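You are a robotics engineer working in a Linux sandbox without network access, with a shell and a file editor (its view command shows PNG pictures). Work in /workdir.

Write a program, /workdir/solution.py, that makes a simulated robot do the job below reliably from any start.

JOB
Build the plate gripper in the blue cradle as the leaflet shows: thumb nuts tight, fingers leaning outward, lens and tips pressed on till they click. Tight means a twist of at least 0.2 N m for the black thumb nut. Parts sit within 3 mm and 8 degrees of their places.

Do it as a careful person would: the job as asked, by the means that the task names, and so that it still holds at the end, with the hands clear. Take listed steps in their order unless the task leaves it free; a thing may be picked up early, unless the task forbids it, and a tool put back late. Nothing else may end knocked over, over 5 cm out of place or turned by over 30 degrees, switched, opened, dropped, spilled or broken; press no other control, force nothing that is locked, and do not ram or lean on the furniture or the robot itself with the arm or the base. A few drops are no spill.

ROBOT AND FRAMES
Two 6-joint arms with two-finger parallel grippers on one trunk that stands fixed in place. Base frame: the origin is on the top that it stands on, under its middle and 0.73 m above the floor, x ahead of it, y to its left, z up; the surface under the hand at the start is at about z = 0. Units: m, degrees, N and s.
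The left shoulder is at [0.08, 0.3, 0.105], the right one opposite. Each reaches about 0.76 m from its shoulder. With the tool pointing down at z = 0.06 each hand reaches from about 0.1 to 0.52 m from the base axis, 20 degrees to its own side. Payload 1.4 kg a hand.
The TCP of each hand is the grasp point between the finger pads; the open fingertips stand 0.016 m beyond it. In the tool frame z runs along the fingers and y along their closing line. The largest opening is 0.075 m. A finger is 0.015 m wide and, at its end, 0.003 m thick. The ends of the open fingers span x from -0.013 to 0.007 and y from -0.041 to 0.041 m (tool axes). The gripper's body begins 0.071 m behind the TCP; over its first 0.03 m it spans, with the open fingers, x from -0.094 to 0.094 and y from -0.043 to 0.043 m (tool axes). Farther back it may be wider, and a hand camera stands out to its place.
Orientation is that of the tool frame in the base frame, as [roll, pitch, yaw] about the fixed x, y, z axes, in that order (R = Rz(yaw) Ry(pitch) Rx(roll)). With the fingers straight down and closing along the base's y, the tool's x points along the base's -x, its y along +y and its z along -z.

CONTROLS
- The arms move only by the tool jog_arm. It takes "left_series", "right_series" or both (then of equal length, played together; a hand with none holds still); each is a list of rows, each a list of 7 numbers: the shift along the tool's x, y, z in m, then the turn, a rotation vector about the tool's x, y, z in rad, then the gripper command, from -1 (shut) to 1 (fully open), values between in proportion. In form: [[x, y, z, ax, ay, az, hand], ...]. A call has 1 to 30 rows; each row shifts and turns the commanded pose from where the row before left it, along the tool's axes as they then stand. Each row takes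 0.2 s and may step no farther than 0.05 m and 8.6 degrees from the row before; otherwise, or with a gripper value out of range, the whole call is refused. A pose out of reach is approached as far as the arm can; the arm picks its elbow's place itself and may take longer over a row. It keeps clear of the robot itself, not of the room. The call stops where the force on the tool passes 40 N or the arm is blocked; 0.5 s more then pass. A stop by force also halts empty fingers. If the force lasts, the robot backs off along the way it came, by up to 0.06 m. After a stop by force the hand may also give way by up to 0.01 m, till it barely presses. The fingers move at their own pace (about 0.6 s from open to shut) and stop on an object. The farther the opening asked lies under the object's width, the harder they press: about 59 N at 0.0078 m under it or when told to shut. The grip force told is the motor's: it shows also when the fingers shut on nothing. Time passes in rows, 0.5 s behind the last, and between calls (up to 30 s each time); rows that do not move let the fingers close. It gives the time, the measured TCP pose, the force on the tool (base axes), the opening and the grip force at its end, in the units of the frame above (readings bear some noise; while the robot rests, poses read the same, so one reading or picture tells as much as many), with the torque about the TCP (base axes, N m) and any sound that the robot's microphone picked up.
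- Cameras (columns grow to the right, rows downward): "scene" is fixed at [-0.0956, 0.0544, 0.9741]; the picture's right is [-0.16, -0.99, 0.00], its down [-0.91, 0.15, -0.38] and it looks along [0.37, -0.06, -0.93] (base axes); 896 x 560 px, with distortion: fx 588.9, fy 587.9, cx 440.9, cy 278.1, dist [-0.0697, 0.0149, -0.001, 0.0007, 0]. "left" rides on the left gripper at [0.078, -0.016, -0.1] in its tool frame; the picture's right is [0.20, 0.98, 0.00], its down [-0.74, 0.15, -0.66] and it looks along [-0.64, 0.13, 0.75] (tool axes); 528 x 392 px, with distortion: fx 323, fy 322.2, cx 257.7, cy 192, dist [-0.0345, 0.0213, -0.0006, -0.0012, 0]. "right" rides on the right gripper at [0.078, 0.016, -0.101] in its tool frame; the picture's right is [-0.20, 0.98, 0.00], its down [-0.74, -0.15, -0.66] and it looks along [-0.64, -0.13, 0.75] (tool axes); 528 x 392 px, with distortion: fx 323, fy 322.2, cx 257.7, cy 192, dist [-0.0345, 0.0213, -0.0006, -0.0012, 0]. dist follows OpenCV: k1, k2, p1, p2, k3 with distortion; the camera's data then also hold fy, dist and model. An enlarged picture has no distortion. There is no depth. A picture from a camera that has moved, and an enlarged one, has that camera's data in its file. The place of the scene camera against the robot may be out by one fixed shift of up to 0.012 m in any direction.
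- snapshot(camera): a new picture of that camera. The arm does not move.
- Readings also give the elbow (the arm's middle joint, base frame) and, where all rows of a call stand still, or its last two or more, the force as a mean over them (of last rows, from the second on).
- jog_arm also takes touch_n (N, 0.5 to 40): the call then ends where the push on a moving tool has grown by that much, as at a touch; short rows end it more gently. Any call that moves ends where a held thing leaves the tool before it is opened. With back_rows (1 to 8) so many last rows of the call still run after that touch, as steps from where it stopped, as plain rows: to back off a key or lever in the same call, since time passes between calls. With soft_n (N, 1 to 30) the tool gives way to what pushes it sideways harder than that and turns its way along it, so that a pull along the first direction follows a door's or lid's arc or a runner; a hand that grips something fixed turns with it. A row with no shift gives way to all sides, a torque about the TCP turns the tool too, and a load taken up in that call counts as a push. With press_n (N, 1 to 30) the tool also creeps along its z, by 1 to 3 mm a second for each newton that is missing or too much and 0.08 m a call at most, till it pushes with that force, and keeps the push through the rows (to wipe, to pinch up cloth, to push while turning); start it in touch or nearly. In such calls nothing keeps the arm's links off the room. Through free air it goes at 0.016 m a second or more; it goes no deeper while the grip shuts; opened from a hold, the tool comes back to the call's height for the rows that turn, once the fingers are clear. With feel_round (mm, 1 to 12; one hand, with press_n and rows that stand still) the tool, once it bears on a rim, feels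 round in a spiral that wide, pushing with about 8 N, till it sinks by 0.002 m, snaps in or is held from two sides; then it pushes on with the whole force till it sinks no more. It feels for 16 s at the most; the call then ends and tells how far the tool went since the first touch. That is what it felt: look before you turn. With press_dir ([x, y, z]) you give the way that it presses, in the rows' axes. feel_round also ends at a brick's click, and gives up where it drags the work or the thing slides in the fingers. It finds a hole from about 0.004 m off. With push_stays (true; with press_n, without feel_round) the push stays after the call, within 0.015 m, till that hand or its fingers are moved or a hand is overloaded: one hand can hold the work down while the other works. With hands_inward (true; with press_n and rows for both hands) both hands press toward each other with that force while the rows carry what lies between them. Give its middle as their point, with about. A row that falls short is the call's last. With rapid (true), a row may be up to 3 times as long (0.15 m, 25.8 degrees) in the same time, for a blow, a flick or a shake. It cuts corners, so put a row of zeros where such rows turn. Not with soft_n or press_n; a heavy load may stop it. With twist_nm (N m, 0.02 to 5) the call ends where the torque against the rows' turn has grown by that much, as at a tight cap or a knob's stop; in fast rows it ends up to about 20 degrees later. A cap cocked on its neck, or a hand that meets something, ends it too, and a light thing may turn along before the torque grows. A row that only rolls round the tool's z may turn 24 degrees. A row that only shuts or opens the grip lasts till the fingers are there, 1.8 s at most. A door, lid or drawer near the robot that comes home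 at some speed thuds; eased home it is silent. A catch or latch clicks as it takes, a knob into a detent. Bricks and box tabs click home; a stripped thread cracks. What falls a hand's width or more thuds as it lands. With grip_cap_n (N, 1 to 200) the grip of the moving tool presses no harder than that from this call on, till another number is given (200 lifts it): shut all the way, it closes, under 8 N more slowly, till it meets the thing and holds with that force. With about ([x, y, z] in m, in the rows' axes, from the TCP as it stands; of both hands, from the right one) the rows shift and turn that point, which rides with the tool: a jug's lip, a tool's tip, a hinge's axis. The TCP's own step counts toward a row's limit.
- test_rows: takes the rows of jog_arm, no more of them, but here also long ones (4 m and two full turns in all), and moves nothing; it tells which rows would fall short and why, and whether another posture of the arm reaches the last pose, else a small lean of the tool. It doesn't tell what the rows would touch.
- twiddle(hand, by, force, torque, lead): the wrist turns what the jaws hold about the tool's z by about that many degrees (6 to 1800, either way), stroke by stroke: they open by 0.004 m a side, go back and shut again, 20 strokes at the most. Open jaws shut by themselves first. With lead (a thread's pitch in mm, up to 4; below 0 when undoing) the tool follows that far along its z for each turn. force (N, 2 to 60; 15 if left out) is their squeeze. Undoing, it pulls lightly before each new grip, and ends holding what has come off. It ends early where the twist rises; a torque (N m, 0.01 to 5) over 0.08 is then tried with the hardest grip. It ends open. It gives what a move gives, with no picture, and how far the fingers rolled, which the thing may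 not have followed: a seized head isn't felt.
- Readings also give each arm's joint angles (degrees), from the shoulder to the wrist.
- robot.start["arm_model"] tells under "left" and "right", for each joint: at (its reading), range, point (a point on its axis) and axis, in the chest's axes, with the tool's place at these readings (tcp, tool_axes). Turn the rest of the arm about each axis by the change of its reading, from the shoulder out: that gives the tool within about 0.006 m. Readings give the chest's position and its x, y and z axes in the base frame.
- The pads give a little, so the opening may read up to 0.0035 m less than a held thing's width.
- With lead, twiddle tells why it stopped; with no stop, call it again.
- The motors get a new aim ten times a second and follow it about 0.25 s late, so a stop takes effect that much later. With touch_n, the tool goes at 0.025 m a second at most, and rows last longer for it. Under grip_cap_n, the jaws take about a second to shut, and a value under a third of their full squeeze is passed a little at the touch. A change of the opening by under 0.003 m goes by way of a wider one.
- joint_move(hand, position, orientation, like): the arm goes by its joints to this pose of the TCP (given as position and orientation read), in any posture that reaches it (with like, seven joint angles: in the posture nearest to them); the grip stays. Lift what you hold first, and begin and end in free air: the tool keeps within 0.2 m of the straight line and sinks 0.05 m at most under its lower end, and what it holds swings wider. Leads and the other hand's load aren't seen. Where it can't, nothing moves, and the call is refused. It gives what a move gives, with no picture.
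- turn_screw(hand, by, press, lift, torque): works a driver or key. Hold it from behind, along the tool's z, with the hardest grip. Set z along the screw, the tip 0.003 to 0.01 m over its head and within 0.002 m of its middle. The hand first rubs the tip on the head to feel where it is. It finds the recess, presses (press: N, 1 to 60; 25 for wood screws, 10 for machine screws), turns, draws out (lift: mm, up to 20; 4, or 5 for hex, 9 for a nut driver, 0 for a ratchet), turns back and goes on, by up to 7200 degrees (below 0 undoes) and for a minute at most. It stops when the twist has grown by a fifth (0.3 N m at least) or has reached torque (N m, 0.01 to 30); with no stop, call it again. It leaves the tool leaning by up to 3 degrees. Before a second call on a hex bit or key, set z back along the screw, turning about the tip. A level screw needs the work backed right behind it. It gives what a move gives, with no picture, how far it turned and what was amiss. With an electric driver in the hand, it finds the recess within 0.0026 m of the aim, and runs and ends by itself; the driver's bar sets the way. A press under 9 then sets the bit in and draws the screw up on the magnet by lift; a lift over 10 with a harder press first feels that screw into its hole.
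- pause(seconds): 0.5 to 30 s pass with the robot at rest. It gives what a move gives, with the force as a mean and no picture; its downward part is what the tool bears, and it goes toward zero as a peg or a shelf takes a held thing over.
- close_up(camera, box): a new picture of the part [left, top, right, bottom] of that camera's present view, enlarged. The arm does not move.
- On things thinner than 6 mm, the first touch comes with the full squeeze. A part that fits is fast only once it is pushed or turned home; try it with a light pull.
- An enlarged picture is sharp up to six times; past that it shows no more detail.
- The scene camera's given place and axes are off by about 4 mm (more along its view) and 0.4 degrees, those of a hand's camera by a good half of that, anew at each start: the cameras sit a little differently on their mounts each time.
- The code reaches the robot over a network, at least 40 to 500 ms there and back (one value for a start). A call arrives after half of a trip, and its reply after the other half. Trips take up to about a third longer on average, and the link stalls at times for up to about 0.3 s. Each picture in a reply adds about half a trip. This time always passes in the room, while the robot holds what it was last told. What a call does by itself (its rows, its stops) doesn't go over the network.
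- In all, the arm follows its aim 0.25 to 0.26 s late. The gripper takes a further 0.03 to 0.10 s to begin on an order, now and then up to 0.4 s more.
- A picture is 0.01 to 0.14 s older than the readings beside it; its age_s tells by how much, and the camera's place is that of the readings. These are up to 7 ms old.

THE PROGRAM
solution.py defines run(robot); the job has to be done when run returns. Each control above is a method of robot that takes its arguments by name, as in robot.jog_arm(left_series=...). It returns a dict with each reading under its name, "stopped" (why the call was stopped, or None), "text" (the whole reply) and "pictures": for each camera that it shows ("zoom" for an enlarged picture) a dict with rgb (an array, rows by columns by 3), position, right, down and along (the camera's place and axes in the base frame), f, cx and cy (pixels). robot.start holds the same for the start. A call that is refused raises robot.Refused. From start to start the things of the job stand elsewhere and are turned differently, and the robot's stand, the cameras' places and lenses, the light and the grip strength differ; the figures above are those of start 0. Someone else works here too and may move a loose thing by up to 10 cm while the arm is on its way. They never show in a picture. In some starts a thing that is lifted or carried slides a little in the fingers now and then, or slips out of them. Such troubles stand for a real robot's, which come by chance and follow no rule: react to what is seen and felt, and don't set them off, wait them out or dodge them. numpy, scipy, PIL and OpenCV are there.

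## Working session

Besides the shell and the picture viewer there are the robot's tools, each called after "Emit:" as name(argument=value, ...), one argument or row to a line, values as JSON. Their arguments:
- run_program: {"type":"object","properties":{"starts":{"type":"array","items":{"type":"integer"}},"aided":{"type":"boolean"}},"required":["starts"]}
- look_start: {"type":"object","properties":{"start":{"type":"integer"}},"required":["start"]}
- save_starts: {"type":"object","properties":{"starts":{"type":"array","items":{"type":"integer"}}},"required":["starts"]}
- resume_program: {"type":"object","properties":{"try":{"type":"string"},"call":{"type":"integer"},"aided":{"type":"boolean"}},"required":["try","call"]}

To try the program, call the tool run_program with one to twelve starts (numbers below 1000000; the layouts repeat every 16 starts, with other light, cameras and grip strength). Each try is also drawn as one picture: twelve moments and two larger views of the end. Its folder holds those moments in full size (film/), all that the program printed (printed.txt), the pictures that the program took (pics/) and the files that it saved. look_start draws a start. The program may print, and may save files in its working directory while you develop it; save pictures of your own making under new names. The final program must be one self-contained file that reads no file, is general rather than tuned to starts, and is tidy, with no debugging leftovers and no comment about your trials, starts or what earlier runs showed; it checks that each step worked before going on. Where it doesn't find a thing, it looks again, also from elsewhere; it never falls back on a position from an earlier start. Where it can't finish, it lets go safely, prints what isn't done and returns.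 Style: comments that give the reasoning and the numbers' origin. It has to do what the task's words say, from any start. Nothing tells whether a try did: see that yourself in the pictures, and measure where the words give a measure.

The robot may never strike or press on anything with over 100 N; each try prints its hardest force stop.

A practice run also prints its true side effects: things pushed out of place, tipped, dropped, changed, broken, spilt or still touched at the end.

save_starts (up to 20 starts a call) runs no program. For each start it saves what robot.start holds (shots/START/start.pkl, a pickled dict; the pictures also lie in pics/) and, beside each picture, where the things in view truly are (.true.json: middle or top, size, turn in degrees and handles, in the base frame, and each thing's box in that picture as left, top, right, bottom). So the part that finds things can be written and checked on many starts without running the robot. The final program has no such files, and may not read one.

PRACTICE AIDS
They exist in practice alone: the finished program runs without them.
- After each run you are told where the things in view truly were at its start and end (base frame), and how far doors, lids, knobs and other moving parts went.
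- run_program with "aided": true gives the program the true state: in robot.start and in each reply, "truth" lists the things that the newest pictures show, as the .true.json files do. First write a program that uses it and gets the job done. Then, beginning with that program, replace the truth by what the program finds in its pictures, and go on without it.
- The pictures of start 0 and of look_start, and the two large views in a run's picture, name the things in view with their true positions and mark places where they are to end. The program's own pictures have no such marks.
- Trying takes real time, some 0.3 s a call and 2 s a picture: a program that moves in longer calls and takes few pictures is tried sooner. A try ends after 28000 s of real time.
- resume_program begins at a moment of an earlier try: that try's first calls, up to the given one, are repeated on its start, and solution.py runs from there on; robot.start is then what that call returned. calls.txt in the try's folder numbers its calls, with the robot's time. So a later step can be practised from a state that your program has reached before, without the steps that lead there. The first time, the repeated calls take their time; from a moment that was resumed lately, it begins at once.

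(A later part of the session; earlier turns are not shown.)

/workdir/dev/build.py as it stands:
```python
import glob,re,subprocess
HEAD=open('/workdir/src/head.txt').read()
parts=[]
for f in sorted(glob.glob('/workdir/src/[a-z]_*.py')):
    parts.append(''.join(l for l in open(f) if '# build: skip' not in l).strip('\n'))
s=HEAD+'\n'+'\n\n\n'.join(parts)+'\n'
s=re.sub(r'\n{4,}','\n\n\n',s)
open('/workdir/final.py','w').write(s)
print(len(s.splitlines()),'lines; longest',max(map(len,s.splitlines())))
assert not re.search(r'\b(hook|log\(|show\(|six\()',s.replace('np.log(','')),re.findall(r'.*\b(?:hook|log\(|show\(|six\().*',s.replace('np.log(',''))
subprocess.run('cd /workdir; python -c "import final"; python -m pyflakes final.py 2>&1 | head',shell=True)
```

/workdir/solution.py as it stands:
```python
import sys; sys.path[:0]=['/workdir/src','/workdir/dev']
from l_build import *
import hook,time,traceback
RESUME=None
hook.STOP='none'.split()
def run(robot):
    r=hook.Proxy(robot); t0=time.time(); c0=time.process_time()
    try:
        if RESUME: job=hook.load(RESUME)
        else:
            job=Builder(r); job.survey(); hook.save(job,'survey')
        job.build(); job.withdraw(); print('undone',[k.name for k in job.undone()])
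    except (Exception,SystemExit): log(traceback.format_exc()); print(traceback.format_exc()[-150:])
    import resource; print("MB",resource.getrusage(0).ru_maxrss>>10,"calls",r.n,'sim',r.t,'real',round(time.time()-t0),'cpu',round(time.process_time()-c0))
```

```bash
cd /workdir/src; cat l_build.py
```

```text
from k_hand import *  # build: skip


# ----------------------------------------------------------------------------
# Fitting parts together
# ----------------------------------------------------------------------------

ASSEMBLY = loose(2, 1, .3, .4)  # how well a calibrated arm knows where the cradle is
PITCH = 1 * MM  # of the studs' thread
TWIST = .45  # N m: twice what is asked, as the reading may be off by 0.15
GOES = 12  # for each part; a part that was moved, or has to change hands, takes several

# A slider has 0.6 mm of play in its channel and no chamfer, so it goes in tipped about its
# long axis and set to one side: one edge is 1.5 mm low and well inside, the other rests on the rim.
TIPPED, EDGE_DROP, ASIDE = 4 * DEG, 1.5 * MM, 1.5 * MM


def tipped(target, height, side, aside=ASIDE):
    """The pose that far over the seat; side says which edge is up, and is 0 for a level part."""
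    return target @ pose(spin(0, side * TIPPED), [0, side * aside, height])


class Builder(Handler):
    def __init__(self, robot):
        super().__init__(robot)
        self.refused = robot.Refused
        self.handy = []  # the parts that will stay within reach

    # -- seeing the assembly -------------------------------------------------

    def sight_assembly(self, views, guess, prior, hiders):
        """The cradle's pose in the views, from its edges and those of all that is mounted on it."""
        members = [(CRADLE, np.eye(4))] + [(p.kind.shape, inv(self.cradle) @ p.T) for p in self.mounted()]
        return fit(views, members, guess, prior, (5, 2.5, 1.4, .9), hiders)

    def sight_seat(self, views, seat, cradle, hiders):
        """The seat's pose. The part below has some play, so its own edges have the last word."""
        shift = cradle @ inv(self.cradle)
        if seat.below is None:
            return cradle @ seat.offset
        others = [(shape, shift @ T) for shape, T in self.solids([seat.below])]
        T, score, _ = fit(views, seat.below.kind.shape, shift @ seat.below.T, loose(.4, .15, .5, .7), (3, 2, 1.3, .9),
                          others + hiders)
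        log("  below", six(gap(shift @ seat.below.T, T)), score)  # build: skip
        return T @ seat.offset

    def inspect(self, arm, part):
        """Whether a part sits on its seat: it must fit there, and no better a little higher up."""
        kind = part.kind
        part.T = kind.twin(self.pose_of(part.seat), part.T)
        views = [arm.look(around(kind.shape, part.T, .008)), arm.look()]
        cradle, score, information = self.sight_assembly(views, self.cradle, ASSEMBLY, [])
        log("  inspect assembly", six(gap(self.cradle, cradle)), score)  # build: skip
        shift = cradle @ inv(self.cradle)
        expected, others = shift @ part.T, [(shape, shift @ T) for shape, T in self.solids([part])]
        T, seated, _ = fit(views[:1], kind.shape, expected, loose(.7, .2, .3, 2), (5, 3, 2, 1.3, .9), others)
        U, raised, _ = max((fit(views[:1], kind.shape, shifted(expected, z * EZ), loose(.5, 2, 2, 3), hiders=others)
                            for z in np.linspace(.003, kind.entry, 4)), key=lambda f: f[1])
        log("  inspect", six(gap(expected, T)), seated, six(gap(expected, U)), raised)  # build: skip
        show(views[0], others + [(kind.shape, T)], "inspect")  # build: skip
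        sits = seated > STILL_THERE and (raised < seated + .05 or U[2, 3] - expected[2, 3] < .002)
        part.T, part.score = (level(inv(shift) @ T, part.T[2, 3]), seated) if sits else (inv(shift) @ U, raised)
        if score > FOUND:
            self.learn(views[1], cradle, information)
        return sits

    def check(self, arm, part):
        """Inspect a part, from a second place if need be. One that does not sit is loose again, or lost."""
        if self.inspect(arm, part):
            return
        arm = self.face(move(part.T, part.kind.height * EZ), [move(arm.tool, arm.mount[:3, 3])]) or arm
        if self.inspect(arm, part):
            return
        if part.score < STILL_THERE:
            self.lose(part)
        elif part.kind.name == "nut":
            part.slack = True
        else:
            part.seat = None
        raise Trouble("the %s does not sit in its place" % part.kind.title)

    # -- inserting -----------------------------------------------------------

    def align(self, plan, seat, aim, side):
        """Bring the load to 4 mm over the mouth of its fit, by sight. Returns its pose when seated.

        aim is added to where the seat is seen.
        """
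        load, arm, kind = self.load, plan.arm, self.load.kind
        cradle, prior = self.cradle, ASSEMBLY
        hover = tipped(plan.target, kind.clear + HOVER, side)
        if kind.shape.radius > .06:  # it would hide what it goes on, so that is first seen from one side
            near = hover[:3, 1] * np.sign(hover[:3, 1] @ (arm.base - hover[:3, 3]))
            self.go(arm, shifted(hover, .055 * near + .015 * EZ) @ inv(load.H))
            view = arm.look()
            cradle, score, _ = self.sight_assembly([view], cradle, prior, [(kind.shape, load.T)])
            log("  aside", six(gap(self.cradle, cradle)), score)  # build: skip
            show(view, [(s, cradle @ inv(self.cradle) @ T) for s, T in self.solids()] + [(kind.shape, load.T)], "aside")  # build: skip
            prior = loose(.7, .4, .15, .15)
        self.go(arm, cradle @ inv(self.cradle) @ hover @ inv(load.H))
        for attempt in range(7):
            frame = np.r_[around(kind.shape, load.T, .006), around(kind.shape, plan.target, .006)]
            views = [arm.look(frame)] + ([arm.look()] if attempt == 0 and kind.shape.radius < .06 else [])
            self.watch_load(views[0])
            held = [(kind.shape, views[0].tool @ load.H)]
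            cradle, score, _ = self.sight_assembly(views, cradle, prior, held)
            log("  assembly", six(gap(self.cradle, cradle)), score)  # build: skip
            if score < .25:
                raise Trouble("the place for the %s is not to be made out" % kind.title)
            prior = loose(.5, .2, .08, .12)
            target = shifted(self.sight_seat(views, seat, cradle, held), aim)
            target = kind.twin(level(target, target[2, 3]), plan.target)
            show(views[0], held + [(s, cradle @ inv(self.cradle) @ T) for s, T in self.solids([load.part])], "align")  # build: skip
            # The last 4 mm are gone by the shoulder alone, which leaves the other joints where they are.
            q = arm.line(tipped(target, kind.entry + abs(side) * EDGE_DROP, side) @ inv(load.H))[-1]
            goal, foot = forward(arm.base, q + self.dip(q, -4 * MM)), load.H[:3, 3]
            tolerance = np.array([.5, 2, min(1.5, 1.2 * kind.swing / DEG), .45 * kind.swing / DEG])
            log("  off", six(gap(goal @ load.H, load.T)))  # build: skip
            if attempt == 6 or attempt and arm.within(goal, foot, (1.1 + .2 * attempt) * tolerance):
                return target
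            if kind.clear > kind.entry and not attempt:
                arm.settle(shifted(goal, (kind.clear - kind.entry + .002) * EZ), foot, 2.5 * tolerance, 6)
            arm.settle(goal, foot, tolerance, 8)

    def dip(self, q, depth):
        """The turn of the shoulder that lowers the load by so much."""
        arm = self.load.arm
        return np.eye(6)[1] * depth / -jacobian(arm.base, q, (forward(arm.base, q) @ self.load.H)[:3, 3])[2, 1]

    def press(self, goal, force, cone=0.0, rows=4, way=-EZ):
        """Push the load to a pose with a force that leans by cone and circles, and ease off.

        A lean under the parts' friction cannot slide the load off a flat rim, but it works it down a chamfer.
        """
        load, arm = self.load, self.load.arm
        t = np.arange(1, rows + 1)
        sway = cone * np.minimum(t / 5, 1) * np.minimum((rows - t) / 3, 1)
        forces = force * np.minimum(t / 3, 1)[:, None] * (way + np.c_[np.cos(t * .7), np.sin(t * .7), 0 * t] * sway[:, None])
        path = [blend(load.T, goal, min(1.5 * i / rows, 1)) @ flat(0, 0, 2.5 * s * load.kind.swing * np.sin(i * 1.1))
                for i, s in zip(t, sway)]
        Q = inverse(arm.base, np.array(path) @ inv(load.H))
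        if np.isnan(Q).any():
            raise NoWay("the %s hand cannot reach that far" % arm.hand)
        arm.follow(list(Q), forces, load.H[:3, 3], ease=False)
        log("  pressed", six(gap(goal, load.T)), arm.force, arm.clicked)  # build: skip
        arm.follow([arm.q] * 2, np.outer([force / 2, 1], way), load.H[:3, 3], ease=False)

    def insert(self, target, side):
        """Lower the load into its fit, as far as a light push takes it. Returns its height over the seat."""
        load, arm, kind = self.load, self.load.arm, self.load.kind
        drop = abs(side) * EDGE_DROP

        def height():
            return load.T[2, 3] - target[2, 3]

        for _ in range(3):
            arm.shove(self.dip(arm.q, height() - kind.entry + 2 * MM + drop / 2))
            log("  dipped", six(gap(target, load.T)), arm.force, arm.clicked)  # build: skip
            if height() < kind.entry + .5 * MM:
                break
        if side and height() > kind.entry - 3.5 * MM:  # with the low edge against its wall, the high one falls in
            self.press(tipped(target, kind.entry - 4 * MM, side, -.6 * MM), 3.5, 0, 7, unit(-EZ - side * target[:3, 1]))
            log("  sided", six(gap(target, load.T)), arm.force, arm.clicked)  # build: skip
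            if height() > kind.entry - MM and side * (inv(target) @ load.T)[1, 3] < -3 * MM:  # it met no wall
                return height()
        if height() > kind.entry - 2.5 * MM:
            self.press(shifted(target, (kind.entry - 2 * MM - drop) * EZ), 5, .45, 24)
            log("  coned", six(gap(target, load.T)), arm.force, arm.clicked)  # build: skip
        for force in (2, 5):
            if kind.rest + .8 * MM < height() < kind.entry - 1.5 * MM and not arm.clicked:
                self.press(shifted(target, (kind.rest - MM) * EZ), force, .3, 16)
                log("  pushed", six(gap(target, load.T)), arm.force, arm.clicked)  # build: skip
        return height()

    def fit_in(self, plan, seat):
        """Bring the load down its fit, to its seat or to its thread or catch. Returns the seat's pose as seen."""
        load, arm, kind = self.load, plan.arm, self.load.kind
        aim, side = np.zeros(3), 0
        if kind.name == "slider":  # tip it the way that leaves the joints more room
            Q = arm.solve(np.array([tipped(plan.target, kind.entry, s) for s in BOTH]) @ inv(load.H))
            side = BOTH[np.nan_to_num(np.abs(Q[:, 3:5]).max(1), nan=9).argmin()]
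        for _ in range(4):
            target = self.align(plan, seat, aim, side)
            hook.save(self, "aligned")  # build: skip
            if kind.name in hook.STOP: raise SystemExit  # build: skip
            arm.clicked = False
            height = self.insert(target, side)
            if height < min(kind.rest + 2.5 * MM, (kind.rest + kind.entry) / 2) or kind.rest and arm.clicked:
                return target
            log("RIM", kind.name, height / MM)  # build: skip
            # It rests on the rim. A camera errs along its line of sight, and the height shows by how much.
            sight = move(arm.tool, arm.mount[:3, 3]) - target[:3, 3]
            if height > kind.entry - 1.5 * MM and not side:
                aim = aim + sight / sight[2] * np.clip(height - kind.entry, -2 * MM, 2 * MM)
            arm.follow(arm.line(shifted(target, (kind.clear + .004) * EZ) @ inv(load.H), 3 * MM))
            side = -side
        raise Trouble("the %s does not go into its place" % kind.title)

    def snap(self, target, seat):
        """Press harder and harder till the load clicks home.

        A finger sits loosely and tips over under a push beside its foot, so the push aims at the foot.
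        """
        load, arm = self.load, self.load.arm
        way = unit((seat.below.T - self.pose_of(seat))[:3, 3] * [.7, .7, 1])
        for force in (11, 17, 23, 29):
            if not arm.clicked:
                self.press(level(target, load.T[2, 3]), force, .1, 10, way)
                log("  snap", force, six(gap(target, load.T)), arm.clicked)  # build: skip
        self.press(target, 2)
        if not arm.clicked and load.T[2, 3] - target[2, 3] > MM:
            raise Trouble("the %s does not click" % load.kind.title)

    # -- screwing ------------------------------------------------------------

    def arc(self, arm, nut, step):
        """The postures that turn the tool about the nut's axis, in steps, as far as it can go."""
        turns = flat(0, 0, step * np.arange(1, 30))
        Q = arm.solve(nut.resting @ turns @ inv(nut.resting) @ arm.tool, 5 * DEG)
        free = self.clearance(arm, Q, NUT_OPENING, skip=[nut]) > 1.5 * MM
        return list(Q[:np.argmin(np.r_[free, False])])

    def stroke(self, arm, nut):
        """Turn the gripped nut clockwise, seen from above, as far as the arm goes or till it is tight.

        Once it bears on the cover its twist grows by 0.0125 N m a degree, and the jaws slip at 0.9 N m.
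        """
        def twist():
            return arm.reply[arm.hand + "_ft_torque"][2]

        start, path = yaw_of(arm.tool), self.arc(arm, nut, -6.8 * DEG)
        try:
            if path:
                arm.follow(path, np.tile(-2 * EZ, (len(path), 1)), move(inv(arm.tool), nut.T[:3, 3]), False, twist_nm=.2)
        except Trouble as trouble:
            if "torque" not in str(trouble):
                raise
        if not arm.synced or twist() > .2:
            lead = arm.command - arm.holding(arm.q)
            for q in self.arc(arm, nut, -4 * DEG)[:12]:
                if nut.slack:
                    arm.send([arm.holding(q) + lead] * 2)
                    log("   twist", twist(), arm.q[5] / DEG)  # build: skip
                    nut.slack = twist() < TWIST
        turns = (wrap(start - yaw_of(arm.tool) - 2) + 2) / (2 * np.pi)  # a stroke may pass half a turn
        nut.T = shifted(nut.T, -min(turns * PITCH, nut.T[2, 3] - self.pose_of(nut.seat)[2, 3]) * EZ)
        log("  stroke", turns * 360, nut.T[2, 3] / MM, twist(), arm.width / MM)  # build: skip
        arm.release(NUT_OPENING)
        if not arm.synced:
            arm.sync()

    def tighten(self, nut):
        """Run a nut down its stud stroke by stroke, looking for it anew before each grip."""
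        arm, grasp = self.turning(nut)
        log("turning", arm.hand, grasp.family)  # build: skip
        self.trying = arm, nut.resting @ grasp.G
        self.use(arm)
        arm.aim = NUT_OPENING
        self.go(arm, shifted(nut.resting @ grasp.G, .03 * EZ))
        for _ in range(24):  # six turns bring it down
            if not self.locate(arm, nut):
                break
            goal = nut.kind.twin(nut.T, arm.tool @ inv(grasp.G)) @ grasp.G
            arm.settle(goal, np.zeros(3), (1.5, 1.3, 2, 10), 5)
            self.grip(arm, nut.kind, grasp)
            self.stroke(arm, nut)
            back = self.arc(arm, nut, 6.8 * DEG)
            if not nut.slack or not back:
                break
            arm.follow(back)
        self.lift(arm, .03)
        self.check(arm, nut)
        if nut.slack:
            raise Trouble("the thumb nut is not tight yet")

    # -- the job -------------------------------------------------------------

    def fetch(self):
        """Bring a part nearer that would later be out of reach, if there is one and a way to it. True if it tried."""
        for part in [p for p in self.parts if not p.seat and p.kind is not self.undone()[0] and p not in self.handy]:
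            seat = self.stranded(part)
            if seat is None:
                self.handy.append(part)
                continue
            try:
                plan, direct = self.plan(part, seat)
            except NoWay:
                continue
            if not direct:
                log("plan", part.kind.name, plan.arm.hand, plan.grasp.family, "fetch", plan.cost, 0, 0)  # build: skip
                if self.approach(plan):
                    self.shift(plan)
                return True
        return False

    def mount(self, kind, seat):
        """One go at filling a seat. It may end with the part only found, or only brought within reach."""
        self.hunt(3 if any(p.kind is kind and not p.seat for p in self.parts) else 8)
        T, choice = self.pose_of(seat), [p for p in self.parts if p.kind is kind and not p.seat]
        if not choice:
            raise Trouble("the %s is not to be found" % kind.title)
        part = min(choice, key=lambda p: np.linalg.norm(p.T[:3, 3] - T[:3, 3]))
        plan, direct = self.plan(part, T)
        log("plan", kind.name, plan.arm.hand, plan.grasp.family, direct, plan.cost, plan.opening / MM, plan.release / MM)  # build: skip
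        arm = plan.arm
        if not self.approach(plan):
            return
        if not direct:
            return self.shift(plan)
        self.take(plan)
        target = self.fit_in(plan, seat)
        if kind.name == "nut":  # a first stroke starts it on its thread
            part.T, part.seat, part.slack, self.load = shifted(target, kind.rest * EZ), seat, True, None
            self.stroke(arm, part)
            part.slack = True
            return self.lift(arm, .03)
        if kind.rest:
            self.snap(target, seat)
        part.seat = seat
        self.let_go(plan.release)
        self.check(arm, part)
        hook.save(self, kind.name)  # build: skip

    def seats(self, kind):
        """The kind's empty seats."""
        belows = [None] if kind.below == "cradle" else [p for p in self.mounted() if p.kind.name == kind.below]
        return [Seat(below, offset) for below in belows for offset in kind.seats
                if not any(p.kind is kind and p.seat.below is below and np.allclose(p.seat.offset, offset) for p in self.mounted())]

    def undone(self):
        """The kinds of which a part is not yet in place, in the leaflet's order."""
        done = [p.kind for p in self.mounted() if not p.slack]
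        return [kind for kind in KINDS.values() if done.count(kind) < NEEDED[kind.name]]

    def build(self):
        goes, troubled = dict.fromkeys(KINDS, 0), False
        troubled = getattr(self, "troubled", False)  # build: skip
        with contextlib.suppress(NoWay):
            self.take_stock()
        while self.undone():
            kind, slack = self.undone()[0], [p for p in self.mounted() if p.slack]
            goes[kind.name] += 1
            if goes[kind.name] > GOES * NEEDED[kind.name]:
                raise Trouble("too many goes at the %s" % kind.title)
            try:
                if troubled:
                    self.recover()
                    troubled = False
                    hook.save(self, "recovered")  # build: skip
                elif slack:
                    self.tighten(slack[0])
                    hook.save(self, "tight")  # build: skip
                elif goes[kind.name] > GOES / 2 or not self.fetch():
                    self.mount(kind, self.seats(kind)[0])
            except (Trouble, self.refused) as trouble:
                print("Setback:", trouble)
                log("TROUBLE", trouble)  # build: skip
                if self.trying and not (self.load and self.load.arm.width < EMPTY):  # a slip is not the grasp's fault
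                    self.failures += [self.trying] * (3 if isinstance(trouble, NoWay) else 1)
                troubled = True
                self.troubled = True; hook.save(self, "trouble"); self.troubled = False  # build: skip
                if "trouble" in hook.STOP: raise SystemExit  # build: skip
            self.trying = None

    def withdraw(self):
        """Leave the hands empty and clear of the work, whatever state the job is in."""
        for _ in range(3 if self.undone() and self.leaflet is not None else 0):
            with contextlib.suppress(Trouble, self.refused):
                self.recover()
                break
        if self.load:
            with contextlib.suppress(Trouble, self.refused):
                self.lower(level(self.load.T))
        for arm in self.arms:
            with contextlib.suppress(Trouble, self.refused):
                self.park(arm)


def run(robot):
    job = Builder(robot)
    try:
        job.survey()
        job.build()
    except (Trouble, robot.Refused) as trouble:
        print("Giving up:", trouble)
    finally:
        job.withdraw()
    undone = ", ".join(kind.title for kind in job.undone())
    print("Not done: " + undone if undone else "The gripper is built.")
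```

```bash
cd /workdir; cat dev/p1.py dev/stub.sh dev/far.py dev/hook.py dev/ev.py; cat src/d_parts.py
```

```text
from p0 import *
import multiprocessing as mp
def one(s):
    job=room(s,1); rng=np.random.default_rng(s+int(sys.argv[1])*100); out=[]
    for name in sys.argv[2].split(','):
        kind=KINDS[name]
        for k,side in enumerate(kind.sides):
            part=rng.choice([p for p in job.parts if p.kind is kind]); T0=part.T
            for _ in range(30):
                part.T=flat(*T0[:2,3],rng.uniform(0,6.28))@side.pose
                if job.is_free(kind,part.T,[part],.003): break
            t=time.time(); seat=job.cradle@flat(.04,0,0,{'motor':.008,'finger':.081,'tip':.134}.get(name,.09))
            if name=='motor': seat=job.cradle@kind.seats[0]
            r=min(np.linalg.norm(T0[:3,3]-a.base) for a in job.arms)
            try:
                plan,direct=job.plan(part,seat); out.append('%s%d r%.2f:%s%d lean%d %.0fs'%(name[:3],k,r,plan.arm.hand[0],plan.grasp.family[4],round(np.arccos(min(plan.target[2,2],1))/DEG),time.time()-t))
            except Trouble: out.append('%s%d r%.2f:FAIL(%d) %.0fs'%(name[:3],k,r,sum(len(job.takings(a,part,part.resting,side.grasps)) for a in job.arms),time.time()-t))
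            part.T=T0
    return '%d '%s+' | '.join(out)
if __name__=='__main__':
    for l in mp.Pool(4).map(one,range(16)): print(l)
#!/bin/bash
# stub.sh RESUME_PKL|None "stop kinds"
R=$1; [ "$R" != None ] && R="'$(ls /workdir/runs/$1)'"
cat > /workdir/solution.py <<F
import sys; sys.path[:0]=['/workdir/src','/workdir/dev']
from l_build import *
import hook,time,traceback
RESUME=$R
hook.STOP='$2'.split()
def run(robot):
    r=hook.Proxy(robot); t0=time.time(); c0=time.process_time()
    try:
        if RESUME: job=hook.load(RESUME)
        else:
            job=Builder(r); job.survey(); hook.save(job,'survey')
        job.build(); job.withdraw(); print('undone',[k.name for k in job.undone()])
    except (Exception,SystemExit): log(traceback.format_exc()); print(traceback.format_exc()[-150:])
    import resource; print("MB",resource.getrusage(0).ru_maxrss>>10,"calls",r.n,'sim',r.t,'real',round(time.time()-t0),'cpu',round(time.process_time()-c0))
F
cd /workdir; python -c "import solution"; grep RESUME= solution.py
import sys; sys.path[:0]=['/workdir/src','/workdir/dev']
from l_build import *
import hook,time,traceback
def run(robot):
    r=hook.Proxy(robot)
    job=Builder(r); job.survey(); job.take_stock(); hook.save(job,'survey')
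    far=lambda p:min(np.linalg.norm(p.T[:3,3]-a.base) for a in job.arms)
    for i in range(8):
        try:
            job.hunt(3)
            part=max(job.parts,key=far)
            if far(part)<.65 or i>5: break
            seat=job.cradle@flat(.04,0,0,.13)
            plan,direct=job.plan(part,seat)
            log('plan',part.kind.name,plan.arm.hand,plan.grasp.family,direct,plan.cost,far(part),plan.opening/MM); print(part.kind.name,plan.grasp.family,round(far(part),3))
            if direct: break
            hook.save(job,'planned')
            if job.approach(plan): job.shift(plan)
        except Trouble as t:
            print('T',t); log('TROUBLE',t); hook.save(job,'trouble')
            if 'neither' in str(t): break
            job.failures+=[job.trying]*bool(job.trying); job.recover()
    job.withdraw()
"""development only: logs calls, saves and loads states"""
import pickle,time,os,json,sys,copy,io
import numpy as np, cv2
STOP=(); PROXY=None; SHOW=True; SAVE=True; DUMP=True
np.set_printoptions(precision=2,suppress=True,linewidth=200)
KEYS={'pictures','left_mean force','right_mean force',"left joints allow a turn about the tool's z of","right joints allow a turn about the tool's z of"}
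class Proxy:
    def __init__(s,robot):
        global PROXY; PROXY=s
        s._r=robot; s.start=robot.start; s.Refused=robot.Refused; s.n=0; s.t=0; s.k0=False
    def __getattr__(s,k):
        if k.startswith('_'): raise AttributeError(k)
        f=getattr(s._r,k)
        def g(**a):
            r=f(**a); s.n+=1; s.t=r.get('time_s',s.t)
            if k!='close_up':
                with open('replies.txt','a') as o: o.write(json.dumps([s.n,k,{x:y for x,y in r.items() if x not in('pictures','text','truth')}],default=str)+'\n')
            new=[x for x in r if x not in KEYS and k!='close_up']; KEYS.update(new)
            if s.k0 and new: log('NEWKEYS',{x:str(r[x])[:150] for x in new})
            s.k0|=k!='close_up'
            if r.get('heard'): log('HEARD',r['heard'])
            if r.get('stopped'): log('STOPPED',r['stopped'][:110])
            return r
        return g
def six(x): return np.r_[x[:3]*1e3,np.degrees(x[3:])]
def log(*a):
    t=' '.join('%.2f'%x if isinstance(x,(float,np.floating)) else str(x) for x in a)
    if PROXY is None: print(t); return
    with open('log.txt','a') as o: o.write('%d %.0f %s\n'%(PROXY.n,PROXY.t,t))
def show(view,things,tag):
    if not SHOW: return
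    from c_vision import Edges
    im=cv2.resize((255*(view.rgb/255.)**.7).astype(np.uint8),None,fx=1.5,fy=1.5,interpolation=cv2.INTER_CUBIC)
    for i,th in enumerate(things):
        for p in (Edges(view,*th,[t for t in things if t is not th]).u+.5)*1.5-.5: cv2.circle(im,(int(round(p[0]*8)),int(round(p[1]*8))),6,[(0,255,0),(255,0,255),(0,255,255)][min(i,2)],-1,cv2.LINE_AA,3)
    if PROXY and DUMP:
        from g_kinds import KINDS
        from d_parts import CRADLE
        names={id(k.shape):k.name for k in KINDS.values()}; names[id(CRADLE)]='cradle'
        os.makedirs('vw',exist_ok=True)
        pickle.dump(dict(png=cv2.imencode('.png',view.rgb)[1],f=view.f,c=view.c,camera=view.camera,tool=view.tool,width=view.arm.width,things=[(names.get(id(s)),T) for s,T in things]),open('vw/%03d_%s.pkl'%(PROXY.n,tag),'wb'))
    d='ov' if PROXY else '/workdir/pics/ov'; os.makedirs(d,exist_ok=True); cv2.imwrite('%s/%03d_%s.jpg'%(d,PROXY.n if PROXY else len(os.listdir(d)),tag),im[...,::-1])
class P(pickle.Pickler):
    def persistent_id(s,o):
        n=type(o).__name__
        if n=='Kind': return 'K'+o.name
        if n=='Proxy': return 'P'
        if PROXY and o is PROXY.Refused: return 'R'
    def reducer_override(s,o):
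        if type(o).__name__=='HandView': return (remake,(),{k:v for k,v in o.__dict__.items() if k not in('cache','F')},None,None,setview)
        return NotImplemented
def remake():
    from e_arm import HandView
    return HandView.__new__(HandView)
def setview(v,d):
    from c_vision import OPPONENT
    v.__dict__.update(d); v.cache={}
class U(pickle.Unpickler):
    def persistent_load(s,k):
        from g_kinds import KINDS
        return PROXY if k=='P' else (PROXY.Refused if PROXY else KeyError) if k=='R' else KINDS[k[1:]]
def save(job,name):
    if not SAVE or PROXY is None: return
    with open('s%03d_%s.pkl'%(PROXY.n,name),'wb') as f: P(f).dump(job)
def load(path):
    job=U(open(path,'rb')).load()
    for a in job.arms:
        if not hasattr(a,'lags'): a.lags=np.radians(np.outer([1,-1],[.45,.8,.9,.65,.7,.55])); a.last_way=np.zeros(6); a.last_lag=np.zeros(6)
        a.__dict__.setdefault('clicked',False)
        if not hasattr(a,'weight'): a.weight=0.; a.burden=np.zeros(3)
        if 'read' not in a.__dict__:
            from a_kin import inverse,read_pose; a.read=inverse(a.told_base,read_pose(a.reply,a.hand))
    for k,v in dict(load=None,leads=[],visited=[],failures=[],trying=None,handy=[]).items(): job.__dict__.setdefault(k,v)
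    if isinstance(job.leads,list): job.leads={}
    if 'bare' not in job.__dict__:
        from f_table import ground_map; job.bare=ground_map(job.views,'table')
    if PROXY: job.refused=PROXY.Refused
    for p in job.parts: p.__dict__.setdefault('slack',False)
    if PROXY: PROXY.n=int(os.path.basename(path)[1:4])
    return job
def moved(arm,path):
    if PROXY is None: return
    with open('moves.pkl','ab') as f: pickle.dump(dict(n=PROXY.n,t=PROXY.t,h=arm.hand,path=np.array(path),read=arm.read,q=arm.q,force=arm.force,torque=arm.reply[arm.hand+'_ft_torque'],stopped=arm.reply['stopped'],width=arm.width),f)
def moves(path):
    out=[]
    with open(path,'rb') as f:
        while True:
            try: out.append(pickle.load(f))
            except EOFError: return out
import sys,re,glob
for f in sorted(glob.glob('/workdir/runs/%s*/log.txt'%sys.argv[1]),key=lambda f:int(re.search(r'start(\d+)',f).group(1))):
    print('==',f.split('/')[3]); kind=''; last=None
    for l in open(f):
        l=l.strip(); w=l.split()
        if len(w)<3: continue
        if w[2]=='plan':
            kind=w[3]
            if 'False' in l or float(w[-3])>1.5: print(l[:100])
        elif w[2]=='load':
            v=[float(x) for x in re.search(r'\[(.*?)\]',l).group(1).split()]
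            if max(map(abs,v[:3]))>1.5 or max(map(abs,v[3:]))>2: print(kind,l)
        elif w[2]=='locate':
            v=[float(x) for x in re.search(r'\[(.*?)\]',l).group(1).split()]
            if max(map(abs,v[:2]))>12 or float(w[-1])<.42: print(l)
        elif re.search(r'TROUB|STOPPED|HEARD|gone|hunt|recover|Error|RIM|NEWK|found',l) and 'torque grew' not in l and 'HEARD snap' not in l and w[2:]!=last: print(l[:130])
        last=w[2:]
from c_vision import *  # build: skip


# ----------------------------------------------------------------------------
# The things of the job, measured in close-ups (mm; origin in the middle of the
# underside, x along the long side). Undersides are drawn 0.4 mm high, since
# their rounded edge shows there.
# ----------------------------------------------------------------------------

FOOT = .4
BOTH = (1, -1)

CRADLE = Shape(
    [box(0, 200, 70, FOOT, 8, 5, rho=.6), box(0, 60, 44, 8, 22, 1.5, rho=.5), slot(0, 44.8, 28.8, 8.5, 22, 1.4)]
    + [box(67 * s, 25.9, 39.8, 8, 42.1, rho=.6) for s in BOTH] + [peg(60 * s, 5.9, 42.1, 49.2, 1.1) for s in BOTH]
    + [peg(91 * s, 8.6, 8, 9.5, y=25 * t) for s in BOTH for t in BOTH], 2.5)

SHAPES = {
    "motor": Shape(
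        [box(0, 44, 28, z0, z1, rho=.8) for z0, z1 in ((FOOT, 6.1), (6.1, 27.3), (27.3, 34))]
        + [peg(0, 15.9, 34, 39.4, 1.2), box(0, 9, 5, 39.4, 50.2, chamfer=1.05)], 1.2),
    "housing": Shape(
        [box(0, 180, 52, FOOT, 24.4, 4, rho=.6), slot(0, 132, 43.8, 17, 24.4), slot(0, 132, 35.6, 7.9, 17),
         bore(0, 16.9, FOOT, 7.9, 1)] + [peg(78 * s, 5.6, 24.4, 40.2, 1) for s in BOTH]
        + [bore(60 * s, 6.9, FOOT, 7.9, 1) for s in BOTH], 2.5),
    "disc": Shape(
        [peg(0, 32, FOOT, 8, rho=.4), slot(0, 9.7, 5.7, FOOT, 8, .8)]
        + [peg(11.5 * s, 5, 8, 15.2, 1) for s in BOTH], .8),
    "slider": Shape(
        [box(0, 42, 42.6, FOOT, 7, 2, rho=.5), slot(-12, 6, 24, FOOT, 7, .95),
         box(9, 14, 16, 7, 22, chamfer=.8), box(9, 8, 12, 22, 34, chamfer=1.2)], 1),
    "cover": Shape(
        [box(0, 180, 52, FOOT, 6, 4, rho=.6), peg(0, 22, 6, 19.8), peg(0, 14, 19.8, 27.1, 1)]
        + [slot(29 * s, 24.9, 17.4, FOOT, 6, 1) for s in BOTH] + [bore(78 * s, 6.7, FOOT, 6, 1) for s in BOTH], 2),
    "nut": Shape([peg(0, 14.5, FOOT, 4), peg(0, 25, 4.2, 16, rho=.3), bore(0, 6.8, FOOT, 16, .8)], .8),
    "lens": Shape([lathe([(22, FOOT), (22, 11.2), (21, 13), (18.4, 14.7), (13, 16.3), (5, 17)])], .8),
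    "finger": Shape(
        [box(0, 24, 24, FOOT, 13, 2, rho=.4), box(0, 24, 24, 13, 17, 2, rho=.7),
         ([rect(0, 0, 15.7, 13.9, 17), rect(11.33, 0, 17.34, 13.9, 40.6), rect(14, 0, 12, 13.9, 52.6)], 1, .8),
         peg(14, 7.9, 52.6, 63.9, 1.2)], 1),
    "tip": Shape([peg(0, 17, FOOT, 12.5), lathe([(17, 12.5), (17, 15), (12, 17.6)])], .8),
}

# One jaw in the tool frame: z, then the span along x, then inner and outer face beyond half the opening.
JAW = [(-68, -94, 7, 3.6, 31), (-54.8, -66, 7, 3, 25), (-14.1, -29.9, 6.8, 1.1, 7.8), (12.7, -6, 6.7, -.15, 3)]


@functools.lru_cache(64)
def jaws(width, rails=False):
    """The gripper at an opening; the rails are what else of it the hand's camera sees."""
    lofts = [([rect((x0 + x1) / 2, s * (width / MM + y0 + y1) / 2, x1 - x0, y1 - y0, z)
               for z, x0, x1, y0, y1 in JAW[0 if rails else 1:]], 1, 0) for s in BOTH]
    return Shape(lofts + [box(-42, 104, 150, -100, -61)] * rails, 50 if rails else 1)
```

```bash
cd /workdir/dev; python build.py; python lint.py; cd ..; dev/stub.sh None none; cp -r src dev/src_041; ls runs | tail -15; nproc; free -g
```

```text
python3.13: No module named pyflakes
2373 lines; longest 132
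unused globals {'run'}
unused attrs {'force'}
unknown attrs {'PRIOR'}
longest 132 lines 2373
unused local ground_map {'n'}
unused local blobs {'n'}
unused local sight_seat {'score'}
RESUME=None
039_start61
039_start77
039_start93
040_start109
040_start125
040_start18
040_start20
040_start22
040_start23
040_start24
040_start25
040_start26
040_start27
040_start36
040_start52
2
               total        used        free      shared  buff/cache   available
Mem:               3           0           2           0           0           3
Swap:              0           0           0
```

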